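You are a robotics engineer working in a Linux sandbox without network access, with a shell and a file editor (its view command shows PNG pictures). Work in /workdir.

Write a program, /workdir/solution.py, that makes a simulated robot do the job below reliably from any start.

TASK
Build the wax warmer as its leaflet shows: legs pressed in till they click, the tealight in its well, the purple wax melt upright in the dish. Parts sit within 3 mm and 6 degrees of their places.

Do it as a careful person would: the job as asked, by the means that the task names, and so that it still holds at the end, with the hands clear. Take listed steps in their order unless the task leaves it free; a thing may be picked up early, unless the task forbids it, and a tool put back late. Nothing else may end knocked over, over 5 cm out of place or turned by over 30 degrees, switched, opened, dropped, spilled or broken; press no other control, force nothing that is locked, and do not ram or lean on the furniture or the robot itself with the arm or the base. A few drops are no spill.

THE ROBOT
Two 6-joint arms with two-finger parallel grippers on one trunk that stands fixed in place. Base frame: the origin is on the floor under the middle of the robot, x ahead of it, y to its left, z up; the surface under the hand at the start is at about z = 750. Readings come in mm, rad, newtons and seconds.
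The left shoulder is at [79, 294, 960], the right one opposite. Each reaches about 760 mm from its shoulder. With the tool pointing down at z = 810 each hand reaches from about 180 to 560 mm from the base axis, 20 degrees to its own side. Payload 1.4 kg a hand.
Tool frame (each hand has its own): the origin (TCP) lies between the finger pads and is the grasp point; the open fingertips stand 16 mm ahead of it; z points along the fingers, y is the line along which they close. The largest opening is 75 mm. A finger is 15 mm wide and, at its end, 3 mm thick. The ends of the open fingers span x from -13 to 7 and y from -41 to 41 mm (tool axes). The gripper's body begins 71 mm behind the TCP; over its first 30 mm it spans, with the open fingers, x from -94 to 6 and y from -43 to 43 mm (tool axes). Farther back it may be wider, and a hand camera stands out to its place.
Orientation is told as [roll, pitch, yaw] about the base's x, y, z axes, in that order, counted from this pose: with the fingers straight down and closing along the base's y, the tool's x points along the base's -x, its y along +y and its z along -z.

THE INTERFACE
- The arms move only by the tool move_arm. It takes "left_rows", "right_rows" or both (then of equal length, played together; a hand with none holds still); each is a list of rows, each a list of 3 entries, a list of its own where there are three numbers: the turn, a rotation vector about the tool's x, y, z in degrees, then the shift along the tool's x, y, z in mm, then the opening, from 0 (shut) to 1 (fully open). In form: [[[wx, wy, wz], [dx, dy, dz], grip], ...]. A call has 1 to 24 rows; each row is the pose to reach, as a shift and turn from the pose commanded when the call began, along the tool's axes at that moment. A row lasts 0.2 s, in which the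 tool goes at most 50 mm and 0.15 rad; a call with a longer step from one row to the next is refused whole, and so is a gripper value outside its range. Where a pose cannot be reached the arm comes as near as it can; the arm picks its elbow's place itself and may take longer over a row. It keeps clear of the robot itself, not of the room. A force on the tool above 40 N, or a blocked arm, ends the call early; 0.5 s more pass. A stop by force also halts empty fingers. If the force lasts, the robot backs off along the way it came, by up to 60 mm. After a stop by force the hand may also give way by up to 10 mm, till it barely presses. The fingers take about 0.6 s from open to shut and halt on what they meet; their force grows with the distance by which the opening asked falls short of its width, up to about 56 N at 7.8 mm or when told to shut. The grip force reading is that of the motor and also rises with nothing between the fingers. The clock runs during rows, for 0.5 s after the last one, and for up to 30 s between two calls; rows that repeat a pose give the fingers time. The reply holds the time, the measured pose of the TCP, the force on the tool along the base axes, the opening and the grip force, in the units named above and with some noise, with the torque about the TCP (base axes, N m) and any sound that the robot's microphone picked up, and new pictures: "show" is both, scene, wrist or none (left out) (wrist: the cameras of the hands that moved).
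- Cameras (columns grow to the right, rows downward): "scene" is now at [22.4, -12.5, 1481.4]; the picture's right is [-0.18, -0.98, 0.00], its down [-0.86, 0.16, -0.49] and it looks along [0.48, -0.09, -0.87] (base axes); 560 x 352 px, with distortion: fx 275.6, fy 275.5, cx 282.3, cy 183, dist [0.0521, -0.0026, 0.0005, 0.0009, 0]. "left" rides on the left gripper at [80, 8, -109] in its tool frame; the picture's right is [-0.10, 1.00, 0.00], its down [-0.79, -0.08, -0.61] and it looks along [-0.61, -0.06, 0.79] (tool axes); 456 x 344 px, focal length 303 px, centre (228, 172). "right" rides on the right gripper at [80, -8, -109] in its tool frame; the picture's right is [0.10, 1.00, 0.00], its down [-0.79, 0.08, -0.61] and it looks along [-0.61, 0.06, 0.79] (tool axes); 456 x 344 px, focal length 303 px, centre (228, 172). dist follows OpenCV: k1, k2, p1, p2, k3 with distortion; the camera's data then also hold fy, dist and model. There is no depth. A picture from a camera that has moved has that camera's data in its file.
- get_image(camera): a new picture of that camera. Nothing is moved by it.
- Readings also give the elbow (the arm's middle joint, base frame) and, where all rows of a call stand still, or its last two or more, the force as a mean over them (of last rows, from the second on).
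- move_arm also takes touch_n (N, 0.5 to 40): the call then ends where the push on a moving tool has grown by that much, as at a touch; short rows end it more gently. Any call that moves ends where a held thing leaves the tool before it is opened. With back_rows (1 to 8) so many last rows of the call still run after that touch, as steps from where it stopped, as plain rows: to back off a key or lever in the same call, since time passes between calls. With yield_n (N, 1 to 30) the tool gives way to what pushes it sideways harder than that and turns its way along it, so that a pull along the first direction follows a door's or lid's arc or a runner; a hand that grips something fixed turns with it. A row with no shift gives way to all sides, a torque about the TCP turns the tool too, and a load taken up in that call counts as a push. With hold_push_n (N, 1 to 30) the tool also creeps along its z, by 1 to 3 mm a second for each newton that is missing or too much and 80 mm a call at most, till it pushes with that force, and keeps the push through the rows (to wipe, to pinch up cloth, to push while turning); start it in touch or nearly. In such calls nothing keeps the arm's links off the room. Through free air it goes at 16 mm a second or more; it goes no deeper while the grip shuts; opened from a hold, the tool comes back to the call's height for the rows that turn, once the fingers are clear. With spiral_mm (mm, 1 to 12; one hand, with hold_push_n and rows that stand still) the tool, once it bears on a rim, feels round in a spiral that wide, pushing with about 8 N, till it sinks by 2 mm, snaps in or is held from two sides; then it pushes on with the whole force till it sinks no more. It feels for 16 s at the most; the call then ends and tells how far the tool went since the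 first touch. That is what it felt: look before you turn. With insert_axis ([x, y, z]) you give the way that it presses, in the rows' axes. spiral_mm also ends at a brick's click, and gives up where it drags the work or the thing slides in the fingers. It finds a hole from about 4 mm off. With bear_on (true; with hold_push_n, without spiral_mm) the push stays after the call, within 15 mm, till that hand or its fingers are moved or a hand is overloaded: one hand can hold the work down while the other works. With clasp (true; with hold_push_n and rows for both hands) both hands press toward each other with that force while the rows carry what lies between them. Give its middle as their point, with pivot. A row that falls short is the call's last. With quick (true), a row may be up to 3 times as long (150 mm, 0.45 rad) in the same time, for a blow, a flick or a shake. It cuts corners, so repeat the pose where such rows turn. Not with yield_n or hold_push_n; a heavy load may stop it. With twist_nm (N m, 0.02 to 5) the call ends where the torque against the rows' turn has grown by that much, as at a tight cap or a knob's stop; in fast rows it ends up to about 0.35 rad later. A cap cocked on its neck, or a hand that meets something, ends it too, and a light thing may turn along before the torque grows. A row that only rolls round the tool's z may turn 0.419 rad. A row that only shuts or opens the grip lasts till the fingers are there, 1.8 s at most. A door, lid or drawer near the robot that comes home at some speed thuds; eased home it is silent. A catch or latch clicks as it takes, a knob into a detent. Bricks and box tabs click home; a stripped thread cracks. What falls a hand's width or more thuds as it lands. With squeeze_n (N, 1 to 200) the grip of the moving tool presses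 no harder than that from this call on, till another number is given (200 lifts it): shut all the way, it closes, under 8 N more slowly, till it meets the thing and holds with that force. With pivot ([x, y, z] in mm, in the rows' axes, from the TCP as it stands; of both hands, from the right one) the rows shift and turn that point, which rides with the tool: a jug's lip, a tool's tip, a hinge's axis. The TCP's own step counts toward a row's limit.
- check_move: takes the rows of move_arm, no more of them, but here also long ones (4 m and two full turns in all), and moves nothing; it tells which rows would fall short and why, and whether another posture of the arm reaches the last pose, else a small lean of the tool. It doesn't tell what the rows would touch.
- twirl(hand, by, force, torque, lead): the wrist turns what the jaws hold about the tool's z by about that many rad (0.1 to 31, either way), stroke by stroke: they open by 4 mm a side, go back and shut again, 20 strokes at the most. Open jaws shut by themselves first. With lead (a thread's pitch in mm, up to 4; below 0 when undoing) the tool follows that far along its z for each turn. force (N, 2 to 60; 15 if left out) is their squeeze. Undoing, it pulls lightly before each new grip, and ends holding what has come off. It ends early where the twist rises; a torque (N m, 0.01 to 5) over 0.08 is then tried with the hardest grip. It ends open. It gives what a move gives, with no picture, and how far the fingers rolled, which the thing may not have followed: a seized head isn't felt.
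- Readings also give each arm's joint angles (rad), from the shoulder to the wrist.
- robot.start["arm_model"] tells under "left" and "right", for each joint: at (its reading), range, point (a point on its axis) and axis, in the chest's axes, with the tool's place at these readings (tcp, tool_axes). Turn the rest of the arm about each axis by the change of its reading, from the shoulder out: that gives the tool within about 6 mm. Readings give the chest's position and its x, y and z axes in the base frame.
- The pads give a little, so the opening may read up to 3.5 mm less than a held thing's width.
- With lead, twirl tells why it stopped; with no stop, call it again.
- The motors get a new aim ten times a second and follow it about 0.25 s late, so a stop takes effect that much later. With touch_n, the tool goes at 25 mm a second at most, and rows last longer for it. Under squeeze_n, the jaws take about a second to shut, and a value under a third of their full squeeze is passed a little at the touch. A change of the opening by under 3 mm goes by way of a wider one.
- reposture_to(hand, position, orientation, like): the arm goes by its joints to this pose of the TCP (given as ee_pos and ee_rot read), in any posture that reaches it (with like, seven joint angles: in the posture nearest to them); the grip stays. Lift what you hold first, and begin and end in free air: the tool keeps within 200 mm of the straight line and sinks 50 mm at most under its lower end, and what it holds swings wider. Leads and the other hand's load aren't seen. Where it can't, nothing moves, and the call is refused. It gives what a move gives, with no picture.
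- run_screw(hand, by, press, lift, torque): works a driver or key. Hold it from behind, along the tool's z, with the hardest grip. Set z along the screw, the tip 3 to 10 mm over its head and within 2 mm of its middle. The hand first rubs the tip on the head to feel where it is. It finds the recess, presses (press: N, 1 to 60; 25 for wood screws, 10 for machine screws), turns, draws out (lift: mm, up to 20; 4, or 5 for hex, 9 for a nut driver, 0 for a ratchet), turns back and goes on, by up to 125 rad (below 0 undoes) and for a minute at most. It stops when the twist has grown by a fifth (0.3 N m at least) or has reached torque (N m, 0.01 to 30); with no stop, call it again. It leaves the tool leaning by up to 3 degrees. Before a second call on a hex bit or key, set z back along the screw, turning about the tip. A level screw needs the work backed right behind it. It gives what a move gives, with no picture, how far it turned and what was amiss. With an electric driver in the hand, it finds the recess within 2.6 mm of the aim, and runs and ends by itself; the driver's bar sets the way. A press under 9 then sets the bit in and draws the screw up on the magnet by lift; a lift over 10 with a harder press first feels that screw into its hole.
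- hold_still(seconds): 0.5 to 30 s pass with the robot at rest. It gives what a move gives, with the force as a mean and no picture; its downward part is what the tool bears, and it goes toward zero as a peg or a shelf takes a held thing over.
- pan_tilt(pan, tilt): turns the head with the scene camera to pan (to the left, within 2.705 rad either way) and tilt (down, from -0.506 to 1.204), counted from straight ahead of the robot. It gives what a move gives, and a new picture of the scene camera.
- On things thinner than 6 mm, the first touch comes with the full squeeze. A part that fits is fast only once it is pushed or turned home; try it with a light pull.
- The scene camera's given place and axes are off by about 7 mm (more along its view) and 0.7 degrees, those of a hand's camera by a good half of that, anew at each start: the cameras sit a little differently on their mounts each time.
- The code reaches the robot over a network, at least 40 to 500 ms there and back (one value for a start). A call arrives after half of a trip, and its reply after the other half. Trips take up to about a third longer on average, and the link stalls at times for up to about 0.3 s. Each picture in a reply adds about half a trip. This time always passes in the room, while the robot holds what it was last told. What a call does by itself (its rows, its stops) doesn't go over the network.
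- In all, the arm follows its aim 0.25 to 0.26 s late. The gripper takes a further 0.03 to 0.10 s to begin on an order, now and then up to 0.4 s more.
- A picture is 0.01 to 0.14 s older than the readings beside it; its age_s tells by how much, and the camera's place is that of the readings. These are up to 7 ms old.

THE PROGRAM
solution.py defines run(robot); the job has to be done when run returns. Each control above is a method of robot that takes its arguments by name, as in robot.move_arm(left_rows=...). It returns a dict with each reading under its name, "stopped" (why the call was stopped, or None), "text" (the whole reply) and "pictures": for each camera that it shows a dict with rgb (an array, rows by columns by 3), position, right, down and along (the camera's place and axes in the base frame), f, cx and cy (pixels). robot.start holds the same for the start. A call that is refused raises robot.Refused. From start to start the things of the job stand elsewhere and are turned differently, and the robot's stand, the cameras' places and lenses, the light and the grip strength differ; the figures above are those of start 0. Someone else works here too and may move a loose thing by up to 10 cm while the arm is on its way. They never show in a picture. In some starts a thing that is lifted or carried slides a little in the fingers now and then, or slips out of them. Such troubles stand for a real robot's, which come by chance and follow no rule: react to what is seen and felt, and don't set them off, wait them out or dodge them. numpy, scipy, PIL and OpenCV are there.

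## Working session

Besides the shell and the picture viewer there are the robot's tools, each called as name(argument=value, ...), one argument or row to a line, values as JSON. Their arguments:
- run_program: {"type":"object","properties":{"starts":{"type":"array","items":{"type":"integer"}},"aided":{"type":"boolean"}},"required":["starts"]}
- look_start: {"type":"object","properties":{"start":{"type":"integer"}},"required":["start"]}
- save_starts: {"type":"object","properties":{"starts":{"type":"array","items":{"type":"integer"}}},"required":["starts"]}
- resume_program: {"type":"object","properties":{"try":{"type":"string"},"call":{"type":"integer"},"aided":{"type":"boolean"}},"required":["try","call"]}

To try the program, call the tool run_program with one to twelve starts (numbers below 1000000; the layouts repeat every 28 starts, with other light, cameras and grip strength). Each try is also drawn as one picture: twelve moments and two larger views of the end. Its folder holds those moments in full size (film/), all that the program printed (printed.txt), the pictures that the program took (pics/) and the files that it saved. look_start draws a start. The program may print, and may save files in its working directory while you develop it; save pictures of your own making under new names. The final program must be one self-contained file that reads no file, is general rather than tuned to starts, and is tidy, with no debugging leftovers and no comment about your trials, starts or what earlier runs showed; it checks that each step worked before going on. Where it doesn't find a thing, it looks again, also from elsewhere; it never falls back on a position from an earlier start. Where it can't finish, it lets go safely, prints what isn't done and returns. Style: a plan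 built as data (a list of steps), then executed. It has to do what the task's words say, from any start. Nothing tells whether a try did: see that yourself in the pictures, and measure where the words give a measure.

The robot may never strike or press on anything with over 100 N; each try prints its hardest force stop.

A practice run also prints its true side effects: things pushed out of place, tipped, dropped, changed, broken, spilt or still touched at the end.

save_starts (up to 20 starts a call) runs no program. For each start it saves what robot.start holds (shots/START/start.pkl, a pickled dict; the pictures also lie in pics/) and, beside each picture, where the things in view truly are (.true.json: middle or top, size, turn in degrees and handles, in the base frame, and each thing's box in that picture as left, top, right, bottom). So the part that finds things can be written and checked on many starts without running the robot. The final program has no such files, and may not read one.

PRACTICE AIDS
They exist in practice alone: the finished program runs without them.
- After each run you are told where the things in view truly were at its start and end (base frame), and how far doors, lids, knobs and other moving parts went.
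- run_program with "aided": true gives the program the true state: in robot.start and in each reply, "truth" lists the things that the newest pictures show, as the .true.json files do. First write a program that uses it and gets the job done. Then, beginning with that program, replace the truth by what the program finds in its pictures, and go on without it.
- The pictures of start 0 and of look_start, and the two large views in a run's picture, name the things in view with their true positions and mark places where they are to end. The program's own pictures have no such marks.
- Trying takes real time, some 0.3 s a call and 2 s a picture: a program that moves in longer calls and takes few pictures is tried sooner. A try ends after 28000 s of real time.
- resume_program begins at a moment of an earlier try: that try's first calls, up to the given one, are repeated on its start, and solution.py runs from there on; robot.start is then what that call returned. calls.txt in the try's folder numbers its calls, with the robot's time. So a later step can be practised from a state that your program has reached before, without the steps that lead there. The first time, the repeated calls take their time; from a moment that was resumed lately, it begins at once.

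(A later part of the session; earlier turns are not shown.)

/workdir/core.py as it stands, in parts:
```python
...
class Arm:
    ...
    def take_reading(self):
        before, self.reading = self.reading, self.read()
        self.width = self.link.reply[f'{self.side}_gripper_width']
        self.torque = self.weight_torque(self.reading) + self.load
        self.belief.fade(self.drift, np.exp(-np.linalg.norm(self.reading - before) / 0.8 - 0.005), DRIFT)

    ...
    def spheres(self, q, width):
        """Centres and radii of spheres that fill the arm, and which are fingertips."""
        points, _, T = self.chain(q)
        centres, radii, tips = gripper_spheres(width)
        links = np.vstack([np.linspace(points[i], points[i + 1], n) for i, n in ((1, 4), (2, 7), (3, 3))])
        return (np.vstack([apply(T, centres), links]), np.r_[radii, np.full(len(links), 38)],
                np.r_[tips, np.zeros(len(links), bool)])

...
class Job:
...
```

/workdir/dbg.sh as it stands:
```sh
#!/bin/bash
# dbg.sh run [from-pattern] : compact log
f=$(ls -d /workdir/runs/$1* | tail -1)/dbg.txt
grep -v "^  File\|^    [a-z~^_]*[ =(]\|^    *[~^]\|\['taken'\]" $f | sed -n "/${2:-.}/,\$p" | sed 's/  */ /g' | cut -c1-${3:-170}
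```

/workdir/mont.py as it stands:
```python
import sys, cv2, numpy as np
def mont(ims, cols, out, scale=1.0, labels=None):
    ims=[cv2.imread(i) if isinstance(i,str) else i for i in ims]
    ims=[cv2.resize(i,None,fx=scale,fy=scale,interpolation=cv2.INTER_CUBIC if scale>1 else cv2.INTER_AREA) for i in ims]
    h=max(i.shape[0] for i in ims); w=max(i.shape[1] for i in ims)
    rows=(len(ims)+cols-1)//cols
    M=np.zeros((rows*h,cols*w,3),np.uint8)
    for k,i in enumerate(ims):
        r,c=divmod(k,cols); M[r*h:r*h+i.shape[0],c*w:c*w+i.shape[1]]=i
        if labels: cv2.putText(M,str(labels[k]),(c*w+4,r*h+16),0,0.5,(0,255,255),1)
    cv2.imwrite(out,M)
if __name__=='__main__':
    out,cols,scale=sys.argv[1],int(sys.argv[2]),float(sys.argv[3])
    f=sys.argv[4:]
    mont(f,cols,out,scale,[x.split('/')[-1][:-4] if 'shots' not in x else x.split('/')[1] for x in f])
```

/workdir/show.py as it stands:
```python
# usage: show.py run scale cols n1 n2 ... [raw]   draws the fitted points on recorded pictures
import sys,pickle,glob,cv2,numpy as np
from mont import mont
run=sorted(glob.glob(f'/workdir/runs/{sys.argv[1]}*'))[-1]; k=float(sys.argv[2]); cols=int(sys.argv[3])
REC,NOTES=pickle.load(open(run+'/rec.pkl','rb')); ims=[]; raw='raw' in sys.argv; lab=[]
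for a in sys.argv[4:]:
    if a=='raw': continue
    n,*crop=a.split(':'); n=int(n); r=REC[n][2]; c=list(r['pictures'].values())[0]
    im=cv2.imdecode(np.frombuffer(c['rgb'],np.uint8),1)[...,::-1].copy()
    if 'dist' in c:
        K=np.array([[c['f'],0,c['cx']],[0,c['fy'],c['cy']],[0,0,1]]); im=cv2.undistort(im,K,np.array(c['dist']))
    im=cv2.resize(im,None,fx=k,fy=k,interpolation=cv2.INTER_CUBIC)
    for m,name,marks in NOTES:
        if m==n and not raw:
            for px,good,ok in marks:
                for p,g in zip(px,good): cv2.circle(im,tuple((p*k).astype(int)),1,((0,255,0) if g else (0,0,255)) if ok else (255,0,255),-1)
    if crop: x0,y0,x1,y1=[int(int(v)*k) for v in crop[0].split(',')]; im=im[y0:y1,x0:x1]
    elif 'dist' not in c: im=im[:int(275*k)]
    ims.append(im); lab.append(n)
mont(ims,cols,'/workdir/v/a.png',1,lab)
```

```bash
cd /workdir && ./dbg.sh 020_start5 "GRASP leg 2" 150 | sed -n '16,50p'; echo ...; ./dbg.sh 020_start5 "GRASP leg 3" 260 | tail -75 | grep -v "^END" | head -60; echo; ./dbg.sh 020_start1 . 120 | grep -n "lag" | grep -v " r n" | head -30
```

```text
 #145 r n2 p [475.2 102.5 824.4] F [0 0 1] w 10.7 
 #146 r n5 p [473.3 100.7 853.4] F [ 0 1 -1] w 10.7 
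place cpu 48
 #147 r n7 p [466.2 -53.5 872.9] F [1 2 0] w 10.7 
 pic #149 r leg(45 100 d0.8)
 = off [-4.4 1.5 50.6] tilt 0.5 in hand [26.6 0.1 55.7] -29.3
 #150 r n3 p [470.8 -56. 851. ] F [ 0 0 -1] w 10.7 
watch cpu 50
 #151 l n2 p [ 198.6 533.5 1058.6] F [1 0 0] w 74.9 
 #152 l n24 p [350. 75.4 966.5] F [1 0 0] w 74.9 
 #153 l n3 p [373.2 54.2 920.2] F [-1 1 0] w 74.9 
 pic #155 r base(54 96 d0.7) leg(45 100 d0.1)
 pic #156 l base(101 100 d1.7) leg(29 100 d0.5)
 = off [ 0.2 -1. 29.1] tilt 0.5 in hand [26.7 -0.1 55.5] -28.8
 #157 r n2 p [471. -53.6 843.5] F [ 1 0 -1] w 10.7 
 #158 r n2 p [470.6 -54.3 836.8] F [ 0 0 -1] w 10.7 
 #159 r n5 p [472.9 -54.8 836.8] F [ 1 1 -1] w 10.7 
 #160 r n5 p [470.6 -53.7 835. ] F [1 0 0] w 10.7 
 #161 r n5 p [472.1 -55. 834.7] F [0 0 0] w 10.7 
 pic #163 r base(58 95 d0.6) leg(46 100 d0.6)
 pic #164 l base(99 99 d0.1) leg(28 86 d0.6)
 = off [ 0.9 -0.1 13.4] tilt 0.3 in hand [26.5 -0.1 55.4] -28.4
 #165 r n6 p [470.4 -54.7 834.8] F [-1 -1 -1] w 10.7 
 #166 r n6 p [470.2 -55. 834.5] F [ 0 1 -1] w 10.7 
 #167 r n6 p [471. -54.7 835.6] F [-1 0 0] w 10.7 
 #168 r n5 p [472. -55. 834.6] F [ 0 -1 -1] w 10.7 
 pic #170 r base(59 95 d0.1) leg(47 100 d0.4)
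 pic #171 l base(98 99 d0.6) leg(28 100 d0.3)
 = off [ 0.9 -0.4 13.2] tilt 0.3 in hand [26.4 -0.2 55.5] -28.2
 #172 r n6 p [470.7 -54.1 835.3] F [ 0 0 -1] w 10.7 
 #173 r n5 p [474.6 -56.2 835.3] F [-2 -1 -1] w 10.7 
 #174 r n5 p [470.5 -54.2 835.5] F [0 1 0] w 10.7 
 #175 r n5 p [470.3 -53.1 837.6] F [0 1 0] w 10.7 
 pic #177 r base(57 98 d0.3) leg(47 100 d0.3)
 pic #178 l base(100 100 d0.2) leg(28 96 d0.3)
...
 pic #290 l base(45 98 d2.0) leg(37 92 d0.5)
 pic #291 r base(79 100 d0.6) leg!(21 14 d0.0)
 = off [-1.8 3.6 8.2] tilt 0.4 in hand [15.4 -0.2 62.7] -20.9
 #292 l n2 p [ 431.7 -129.5 838. ] F [ 0 -1 0] w 10.7 
 #293 l n5 p [ 428. -128.2 839. ] F [ 2 -3 0] w 10.7 lag [ -2 -43 11 -35 -2 -9]
 #294 l n3 p [ 429.3 -128.5 837.7] F [-1 -1 4] w 10.7 lag [ -4 -39 21 -44 1 -9]
 #295 l n3 p [ 429.6 -128.3 838. ] F [ 0 -2 3] w 10.7 lag [ -5 -35 24 -41 4 -11]
 #296 l n3 p [ 429.5 -127.9 837.2] F [-3 4 0] w 10.7 lag [ -5 -30 14 -32 9 -10]
 pic #298 l base(52 92 d2.4) leg(37 92 d0.1)
 pic #299 r base(77 99 d0.1) leg!(21 19 d0.0)
 = off [-6.8 2.3 8.1] tilt 0.9 in hand [15.3 -0.3 62.7] -20.5
 #300 l n3 p [ 434.4 -128. 838. ] F [0 0 2] w 10.7 lag [ -4 -55 55 -56 10 -12]
 #301 l n3 p [ 433.9 -126.8 838.2] F [ 1 -2 4] w 10.7 lag [ -2 -37 32 -38 10 -6]
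 #302 l n4 p [ 433.7 -126.4 838.7] F [ 2 -2 3] w 10.7 lag [ -2 -37 34 -41 5 -8]
 #303 l n4 p [ 432.7 -126. 837.7] F [ 0 -1 4] w 10.7 lag [ -3 -35 25 -38 -1 -9]
 pic #305 l base(47 100 d0.9) leg(37 92 d0.2)
 pic #306 r base(81 99 d0.2) leg!(21 19 d0.0)
 = off [-3.8 6.1 8.3] tilt 1.3 in hand [15.2 -0.3 62.5] -20.2
 #307 l n3 p [ 433.7 -126.8 838.5] F [ 2 -2 5] w 10.7 lag [ -1 -30 20 -36 1 -3]
 #308 l n3 p [ 433.8 -128.3 838.2] F [1 0 3] w 10.7 lag [ -1 -57 67 -64 -1 -6]
 #309 l n4 p [ 432.8 -126.8 837.3] F [-3 2 3] w 10.7 
 #310 l n3 p [ 431. -126.3 835.1] F [ 2 -1 0] w 10.7 lag [ -2 -33 -6 -39 -4 -8]
 pic #312 l base(46 100 d1.8) leg(37 92 d0.2)
 pic #313 r base(79 99 d0.1) leg!(21 5 d0.0)
 = off [-3.6 5.4 8.5] tilt 1.1 in hand [15.2 -0.3 62.4] -20.0
 #314 l n3 p [ 433.5 -128. 837.8] F [-2 2 0] w 10.7 lag [ -1 -41 34 -50 -3 -7]
 #315 l n4 p [ 431.8 -128.3 836. ] F [-2 2 7] w 10.7 
 #316 l n2 p [ 432.9 -128. 835.5] F [ 1 -2 12] w 10.7 lag [ 0 28 51 1 0 -4]
 #317 l n2 p [ 432.1 -128.2 834. ] F [ 0 -1 13] w 10.7 lag [-1 53 48 25 0 -6]
 #318 l n2 p [ 431.7 -127.7 833.2] F [ 0 0 17] w 10.7 lag [-1 80 47 44 1 -6]
 #319 l n2 p [ 431.1 -126.5 831.8] F [-1 2 19] w 10.7 lag [ 1 107 44 63 6 -4]
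 #320 l n2 p [ 429.8 -125.8 828.8] F [-1 0 24] w 10.7 lag [ 0 137 47 85 5 -4]
 #321 l n3 p [ 431.1 -127.5 837.4] F [-3 4 -1] w 10.7 stopped in row 3 (left hand): the arm was blocked; the commanded pose is now the measured one lag [ -2 -25 -6 -25 -4 -8]
 #322 l n1 p [ 432.8 -128.3 837.8] F [0 0 2] w 10.7 lag [ -1 -24 -3 -25 1 -5]
 pic #324 l base(46 100 d1.7) leg(37 92 d0.2)
 pic #325 r base(79 99 d0.1) leg!(21 10 d0.0)
 = off [-3.1 4.9 8.6] tilt 0.7 in hand [15.2 -0.3 62.2] -19.8
 #326 l n2 p [ 435.1 -133.4 838.5] F [0 0 0] w 10.7 lag [ -1 -63 45 -35 -2 -5]
 #327 l n3 p [ 429.8 -126. 830.4] F [ 2 -1 3] w 10.6 lag [ -2 -52 19 -46 -7 -7]
MISHAP the left hand met something
 #328 l n7 p [ 422.6 -118.8 882.7] F [0 0 0] w 10.6 lag [ -3 -66 17 -50 -3 -5]
MISHAP the left hand met something
survey cpu 97
 #329 r n14 p [ 325.4 -185.3 1001. ] F [ 0 0 -1] w 75.1 ['right hand out of reach, approached as far as the arm can: row 5 (row 5: the arm would meet the other arm; short by 26.0 mm and 0.017 rad)']
MISHAP the right arm was out of reach
survey cpu 99
 #330 r n11 p [ 325.4 -185.3 1001. ] F [0 0 0] w 75.1 ['right hand out of reach, approached as far as the arm can: row 1 (row 1: the arm would meet the other arm; short by 18.0 mm and 0.017 rad)']
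MISHAP the right arm was out of reach
survey cpu 100
 #331 r n11 p [ 324.9 -185.4 1001.3] F [-1 -1 -1] w 75.1 ['right hand out of reach, approached as far as the arm can: row 1 (row 1: the arm would meet the other arm; short by 16.0 mm and 0.017 rad)']
MISHAP the right arm was out of reach
survey cpu 101
 #332 r n11 p [ 325. -185.5 1001.4] F [0 0 0] w 75.1 ['right hand out of reach, approached as far as the arm can: row 1 (row 1: the arm would meet the other arm; short by 17.0 mm and 0.017 rad)']
MISHAP the right arm was out of reach
Traceback (most recent call last):

112: #108 l n2 p [550.9 -70.8 837.1] F [0 1 0] w 10.9 lag [ 2 -17 47 -52 0 3]
115: #111 l n3 p [553.6 -70.6 833.9] F [ 2 -1 -1] w 10.9 lag [ 1 -38 70 -46 -2 -6]
135: #131 l n5 p [551.7 -68.6 822.4] F [0 0 6] w 11.0 lag [ 0 59 2 69 3 -1]
136: #132 l n3 p [550.5 -69.2 820.5] F [1 0 9] w 11.0 lag [-2 69 43 82 2 -1]
137: #133 l n3 p [550.7 -67.1 816.3] F [ 0 -1 10] w 11.0 ['heard: snap'] lag [ 1 99 32 131 6 1]
200: #192 l n6 p [ 528.5 -134.2 821.3] F [ 1 -1 6] w 10.8 lag [-2 48 34 74 5 -1]
201: #193 l n3 p [ 528.4 -133.2 818.7] F [0 1 8] w 10.8 lag [ 0 72 48 120 10 0]
207: #198 l n6 p [ 524.9 -132.3 894.1] F [ 2 -2 0] w 26.1 lag [ -4 -20 19 -36 -10 -6]
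210: #199 l n15 p [ 250.7 129.4 1060.6] F [0 0 0] w 26.1 lag [-21 -29 56 -50 -10 -27]
211: #200 l n21 p [ 169.6 525. 1068.4] F [ 0 -1 -2] w 26.1 lag [ -6 12 51 -56 -27 -5]
241: #227 l n2 p [ 168.8 525.3 1068.9] F [0 0 0] w 75.0 lag [ -3 12 53 -57 -25 -1]
243: #229 l n5 p [402.1 36.3 908.1] F [-1 0 0] w 75.0 lag [-13 4 17 -40 -18 -16]
266: #249 l n9 p [ 269.3 150.9 1059.2] F [ 0 0 -1] w 75.0 lag [-13 -28 45 -44 -5 -12]
267: #250 l n20 p [ 167.9 523.2 1064.3] F [0 0 1] w 75.0 lag [ -6 20 40 -49 -24 -5]
295: #274 l n2 p [ 167.3 524.1 1065.3] F [0 0 1] w 75.0 lag [ -3 18 46 -52 -24 -3]
297: #276 l n5 p [406.6 24.8 961.1] F [1 1 0] w 75.0 lag [-16 -3 29 -48 -24 -17]
329: #305 l n8 p [ 263.2 147.4 1057.6] F [1 0 1] w 75.0 lag [-12 -25 36 -40 -7 -12]
330: #306 l n21 p [ 167.8 522.2 1063.9] F [ 0 -1 -1] w 75.0 lag [ -7 20 36 -52 -27 -9]
359: #332 l n2 p [ 167.5 523. 1064.4] F [ 0 -1 1] w 75.0 lag [ -5 19 39 -52 -27 -9]
361: #334 l n9 p [436.9 -8.5 935.4] F [-1 2 -1] w 75.0 lag [ -5 3 17 -40 -14 -9]
385: #355 l n10 p [ 258.7 138.8 1055.7] F [0 0 0] w 75.0 lag [-24 -34 49 -45 -11 -25]
386: #356 l n21 p [ 168.8 525.1 1068.8] F [-1 -1 -1] w 75.0 lag [-12 18 46 -54 -29 -11]
414: #381 l n2 p [ 168.6 525.5 1069.2] F [0 0 0] w 75.0 lag [-10 18 47 -54 -29 -11]
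442: #407 l n16 p [ 310. 239.1 1061. ] F [0 1 1] w 75.0 lag [-24 -22 52 -50 -18 -18]
443: #408 l n16 p [ 168.1 524.5 1067.3] F [-1 0 -1] w 75.0 lag [ -7 22 40 -53 -26 -8]
```

```bash
cd /workdir && ./dbg.sh 020_start1 "#186 " 200 | head -14; ./dbg.sh 020_start5 "#179 " 200 | head -16; ./dbg.sh 020_start5 "GRASP leg 3" 160 | sed -n '17,50p'
```

```text
 #186 l n7 p [ 529.7 -135.6 835.9] F [0 0 0] w 10.8 
 #187 l n5 p [ 529. -135. 832.1] F [ 0 -1 -1] w 10.8 
 pic #189 l base(44 98 d0.4) leg(46 100 d0.6)
 pic #190 r base(92 98 d0.2) leg(29 86 d0.5)
 = off [-0.7 -0.7 15. ] tilt 0.1 in hand [34.9 -0.1 47.4] -44.9
 #191 l n5 p [ 530.2 -134.7 827.1] F [-1 1 0] w 10.8 
 #192 l n6 p [ 528.5 -134.2 821.3] F [ 1 -1 6] w 10.8 lag [-2 48 34 74 5 -1]
 #193 l n3 p [ 528.4 -133.2 818.7] F [0 1 8] w 10.8 lag [ 0 72 48 120 10 0]
 #194 l n3 p [ 529.4 -135.6 818.2] F [ 2 -2 0] w 10.8 stopped in row 3 (left hand): the arm was blocked; the commanded pose is now the measured one ['heard: snap']
 #195 l n1 p [ 528.1 -136.4 818.4] F [ 1 -1 2] w 10.8 
release cpu 64
 #196 l n2 p [ 526.8 -134.2 815.3] F [1 0 1] w 26.1 
 #197 l n6 p [ 525.7 -132.2 830.2] F [-2 2 0] w 26.1 
 #198 l n6 p [ 524.9 -132.3 894.1] F [ 2 -2 0] w 26.1 lag [ -4 -20 19 -36 -10 -6]
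 #179 r n5 p [469.5 -53.9 833.1] F [0 0 4] w 10.7 lag [ -5 17 6 -29 -8 -8]
 #180 r n4 p [469.2 -54.7 832.1] F [0 0 8] w 10.7 lag [-1 48 25 28 1 -3]
 #181 r n2 p [468.7 -54.8 831.8] F [ 0 -1 8] w 10.7 lag [-1 62 36 56 1 -3]
 #182 r n2 p [468.8 -55.1 831.4] F [ 0 0 14] w 10.7 lag [-1 76 53 76 -1 -3]
 #183 r n7 p [471. -54.8 828. ] F [ 0 -1 -4] w 10.7 
 pic #185 r base(58 96 d0.4) leg(39 95 d0.1)
 pic #186 l base(94 100 d0.3) leg(20 100 d0.4)
 = off [-0.1 0.1 6.6] tilt 0.4 in hand [26.2 -0.2 55.8] -28.0
 #187 r n3 p [467.3 -57.1 833.3] F [ 0 1 -4] w 10.7 lag [ -3 -25 -18 -2 10 -4]
 #188 r n5 p [466.7 -56.3 831.8] F [ 0 1 -3] w 10.7 lag [ -3 -16 -7 -28 5 -5]
 #189 r n6 p [469.6 -54.9 834.8] F [-2 0 0] w 10.7 lag [ -3 -17 -3 -36 8 -5]
 #190 r n5 p [478.4 -51.9 846.3] F [-1 0 0] w 10.7 
MISHAP the right hand met something
 #191 r n9 p [485.6 -50.3 929.2] F [ 1 1 -2] w 10.7 
MISHAP the right hand met something
survey cpu 61
 #247 l n5 p [471.9 153.1 854.3] F [ 0 0 -1] w 10.7 
place cpu 78
 #248 l n19 p [ 434.5 -132.6 879.1] F [-3 3 -1] w 10.7 
 pic #250 l leg(44 95 d0.9)
 = off [ 1.5 -2.4 52.6] tilt 0.7 in hand [18. 0.2 57.7] -24.1
 #251 l n3 p [ 431.8 -127.2 846.2] F [ 1 -1 0] w 10.7 
watch cpu 80
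 #252 r n2 p [ 189.3 -530.4 1057.7] F [0 0 0] w 75.1 
 #253 r n19 p [ 316.3 -188.6 914.9] F [ 1 -1 1] w 75.1 
 pic #255 l base(55 96 d1.0) leg(44 95 d0.3)
 pic #256 r base(85 100 d0.8) leg(25 96 d0.4)
 = off [-4.2 4.4 19.3] tilt 1.0 in hand [17.9 0.1 57.4] -23.7
 #257 l n2 p [ 438.2 -134.1 857.5] F [-2 2 -1] w 10.7 
 #258 l n4 p [ 436.3 -127.3 839.2] F [ 0 -2 1] w 10.7 
 #259 l n5 p [ 436.6 -129.6 839.2] F [ 0 -2 1] w 10.7 
 #260 l n7 p [ 436. -128.9 841. ] F [-2 2 -2] w 10.7 
 #261 l n5 p [ 434.3 -127.8 838.8] F [-2 0 0] w 10.7 
 pic #263 l base(45 98 d0.9) leg(43 95 d0.1)
 pic #264 r base(78 99 d0.2) leg(25 92 d0.3)
 = off [-2. 3. 12.1] tilt 0.3 in hand [18. 0.1 57.3] -23.6
 #265 l n5 p [ 437.9 -132.3 848.1] F [ 2 -1 1] w 10.7 
 #266 l n5 p [ 434.2 -129.3 838.1] F [-2 3 2] w 10.7 
 #267 l n7 p [ 437.6 -132.6 841.3] F [-1 -1 0] w 10.7 
 #268 l n7 p [ 435.6 -130. 840.4] F [ 2 -2 -1] w 10.7 
 pic #270 l base(51 94 d0.2) leg(37 92 d6.1)
 pic #271 r base(78 97 d0.2) leg!(22 18 d0.0)
 = off [ 2.3 -2.2 8.9] tilt 2.2 in hand [15.4 -0.2 62.9] -21.2
 #272 l n4 p [ 435.3 -130.8 851.1] F [-1 1 -1] w 10.7 
 #273 l n3 p [ 434.4 -128.6 844.6] F [ 0 -1 0] w 10.7 
 #274 l n3 p [ 435.2 -129.7 848. ] F [ 3 -4 -1] w 10.7 
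 #275 l n3 p [ 433.2 -126.9 841.8] F [ 2 -3 0] w 10.7 
 pic #277 l base(48 94 d1.0) leg(45 93 d0.3)
 pic #278 r base(79 100 d0.2) leg!(28 7 d0.0)
 = off [-1.8 3.6 10.4] tilt 0.9 in hand [15.7 -0.2 63. ] -21.4
```

```bash
cd /workdir && cat > dev/rp.py <<'E'
# replay helpers
import sys,pickle,glob,cv2,numpy as np
sys.path.insert(0,'/workdir')
from core import *
np.set_printoptions(suppress=True,precision=2,linewidth=200)
def load(run):
    REC,_=pickle.load(open(sorted(glob.glob(f'/workdir/runs/{run}*'))[-1]+'/rec.pkl','rb'))
    for n,kw,r in REC:
        if isinstance(r,dict):
            for c in r['pictures'].values(): c['rgb']=cv2.imdecode(np.frombuffer(c['rgb'],np.uint8),1)
    return REC
class Fake:
    Refused=RuntimeError
    def __init__(s,REC): s.start=REC[0][2]
def at(job,r):
    job.link.reply=r
    for a in job.arms: a.take_reading()
E
python3 - <<'E'
import sys; sys.path.insert(0,'dev')
from rp import *
R=load('020_start5'); job=Job(Fake(R))
for n in (253,329,330):
    at(job,R[n][2]); l,r=job.arms
    a,ra,_=l.spheres(l.reading,l.width); b,rb,_=r.spheres(r.reading,r.width)
    D=np.linalg.norm(a[:,None]-b,axis=2)-ra[:,None]-rb
    i,j=np.unravel_index(D.argmin(),D.shape); print(n,D.min(),i,j,len(a),a[i],b[j],ra[i],rb[j],l.reading,r.reading)
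E
python3 show.py 020_start5 1.9 2 270:60,0,400,260 271:60,0,400,260 263:60,0,400,260 291:60,0,400,260
```

```text
253 37.653737185789154 88 56 89 [ 409.65 -102.68 1015.33] [ 329.16 -153.98 1021.63] 38.0 20.0 [ 0.86  1.05  0.8   0.84  1.57 -0.01] [ 0.4  -0.24  2.33  0.54  1.55 -0.02]
329 29.989946624018245 87 56 89 [ 390.52  -85.37 1085.39] [ 337.24 -151.58 1108.19] 38.0 20.0 [ 0.86  0.99  0.77  0.95  1.58 -0.01] [ 0.4  -0.25  2.    0.87  1.55 -0.02]
330 29.902427719083263 87 56 89 [ 390.54  -85.46 1085.5 ] [ 337.24 -151.58 1108.19] 38.0 20.0 [ 0.86  0.99  0.77  0.95  1.58 -0.01] [ 0.4  -0.25  2.    0.87  1.55 -0.02]
```

View /workdir/v/a.png

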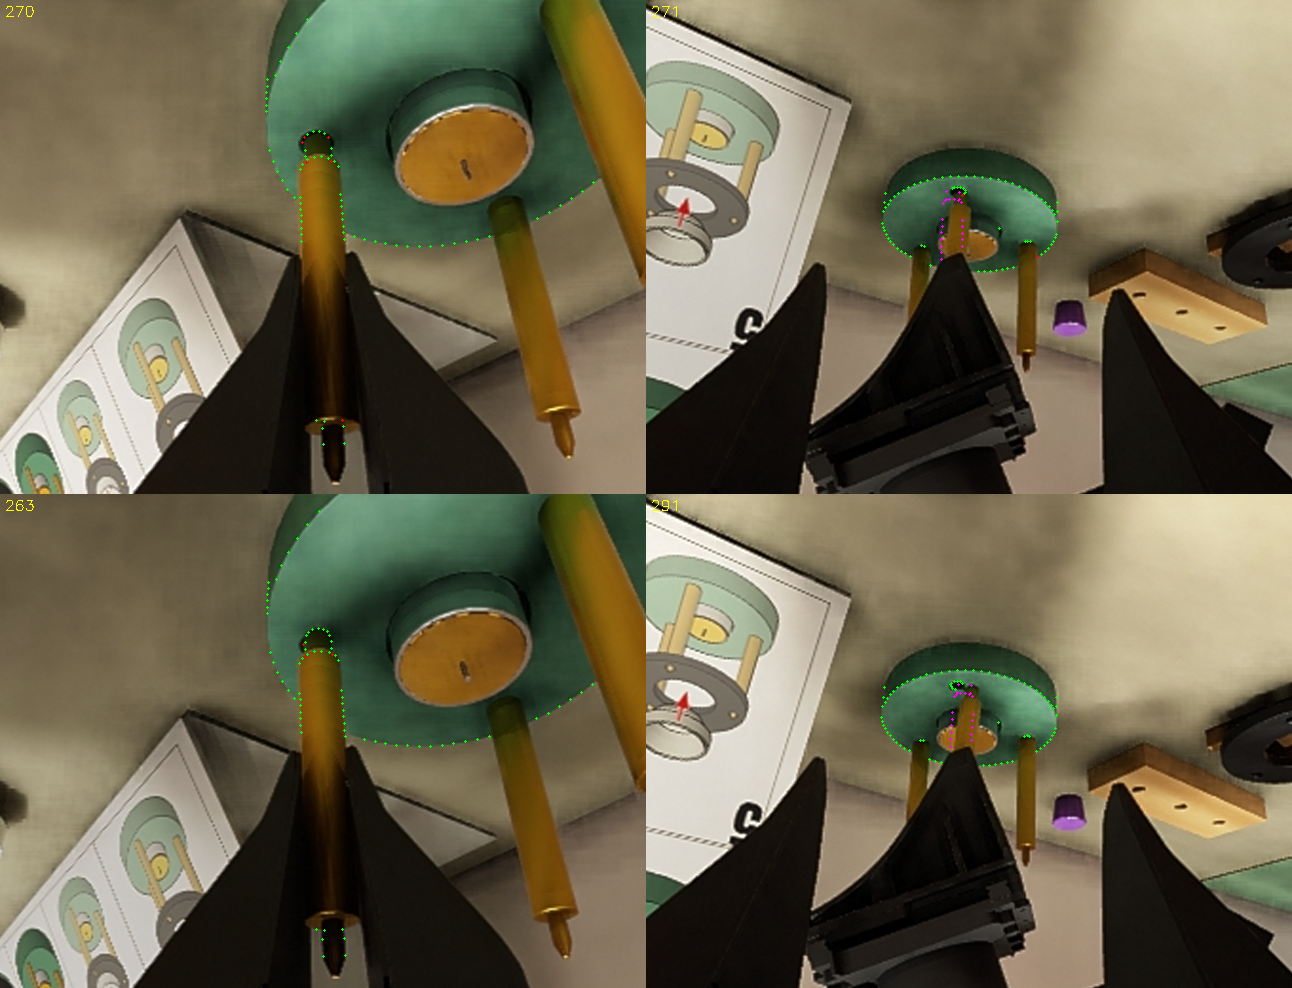

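```bash
cd /workdir && ./dbg.sh 020_start2 . 150 | grep -B5 -A12 "held thing" | head -24; python3 - <<'E'
import sys; sys.path.insert(0,'dev')
from rp import *
for run,ns in (('020_start4',(266,267,268)),):
    R=load(run)
    for n in ns: print(R[n][2]['time_s'], R[n][2].get('heard'))
    for n in range(268,300):
        t=R[n][2].get('truth')
        if t:
            print(n,[x for x in t if 'dish ring' in x['name']]); break
E
python3 show.py 020_start4 1.6 2 284 299 raw
```

```text
 #382 r n5 p [ 378.6 -153.4 779.3] F [-2 0 0] w 55.5 
 pic #384 r melt(59 82 d0.9)
 #385 r n2 p [ 378.4 -154.4 777.8] F [0 0 1] w 28.8 
 #386 r n5 p [ 378.1 -155.4 811.3] F [1 1 0] w 28.8 
place cpu 130
 #387 r n21 p [ 416.9 -136.8 969.3] F [1 0 0] w 11.4 stopped in row 9 (right hand): the held thing left the tool; the commanded pose is now the measur
MISHAP the right arm was stopped in row 9 (right hand): the held thing left the tool; the commanded pose is now the measured one
 #388 r n2 p [ 416.5 -137.4 967.8] F [0 0 0] w 25.6 
survey cpu 131
 #389 r n6 p [ 298.4 -187.3 1058.8] F [1 0 0] w 25.6 
 #390 r n18 p [ 198.4 -530.8 1053.5] F [ 1 -1 0] w 25.6 lag [ 1 -8 30 -18 3 9]
 pic #391 s base(17 94 d0.0) leg b(12 100 d0.0) [purple 1.00] melt(15 100 d2.4) melt(15 100 d0.0)
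inspect cpu 132
GRASP melt in the dish right pitch 25 head 20 cpu 135
pick cpu 135
 #392 r n2 p [ 197.5 -531.7 1052.7] F [0 0 0] w 55.5 lag [ 5 -8 27 -15 3 11]
 #393 r n19 p [ 383.8 -144.6 866. ] F [1 0 1] w 55.5 
 pic #395 r melt(44 100 d0.7)
 #396 r n4 p [ 387.6 -142.6 813.7] F [0 0 1] w 55.5 
535.1 None
536.9 None
540.4 None
268 [{'name': 'dish ring', 'centre': [434.0, 111.0, 768.0], 'size': [102.0, 102.0, 8.0], 'yaw': -80.0, 'tilt': 17, 'foot_top_z': [750.0, 787.0]}]
```

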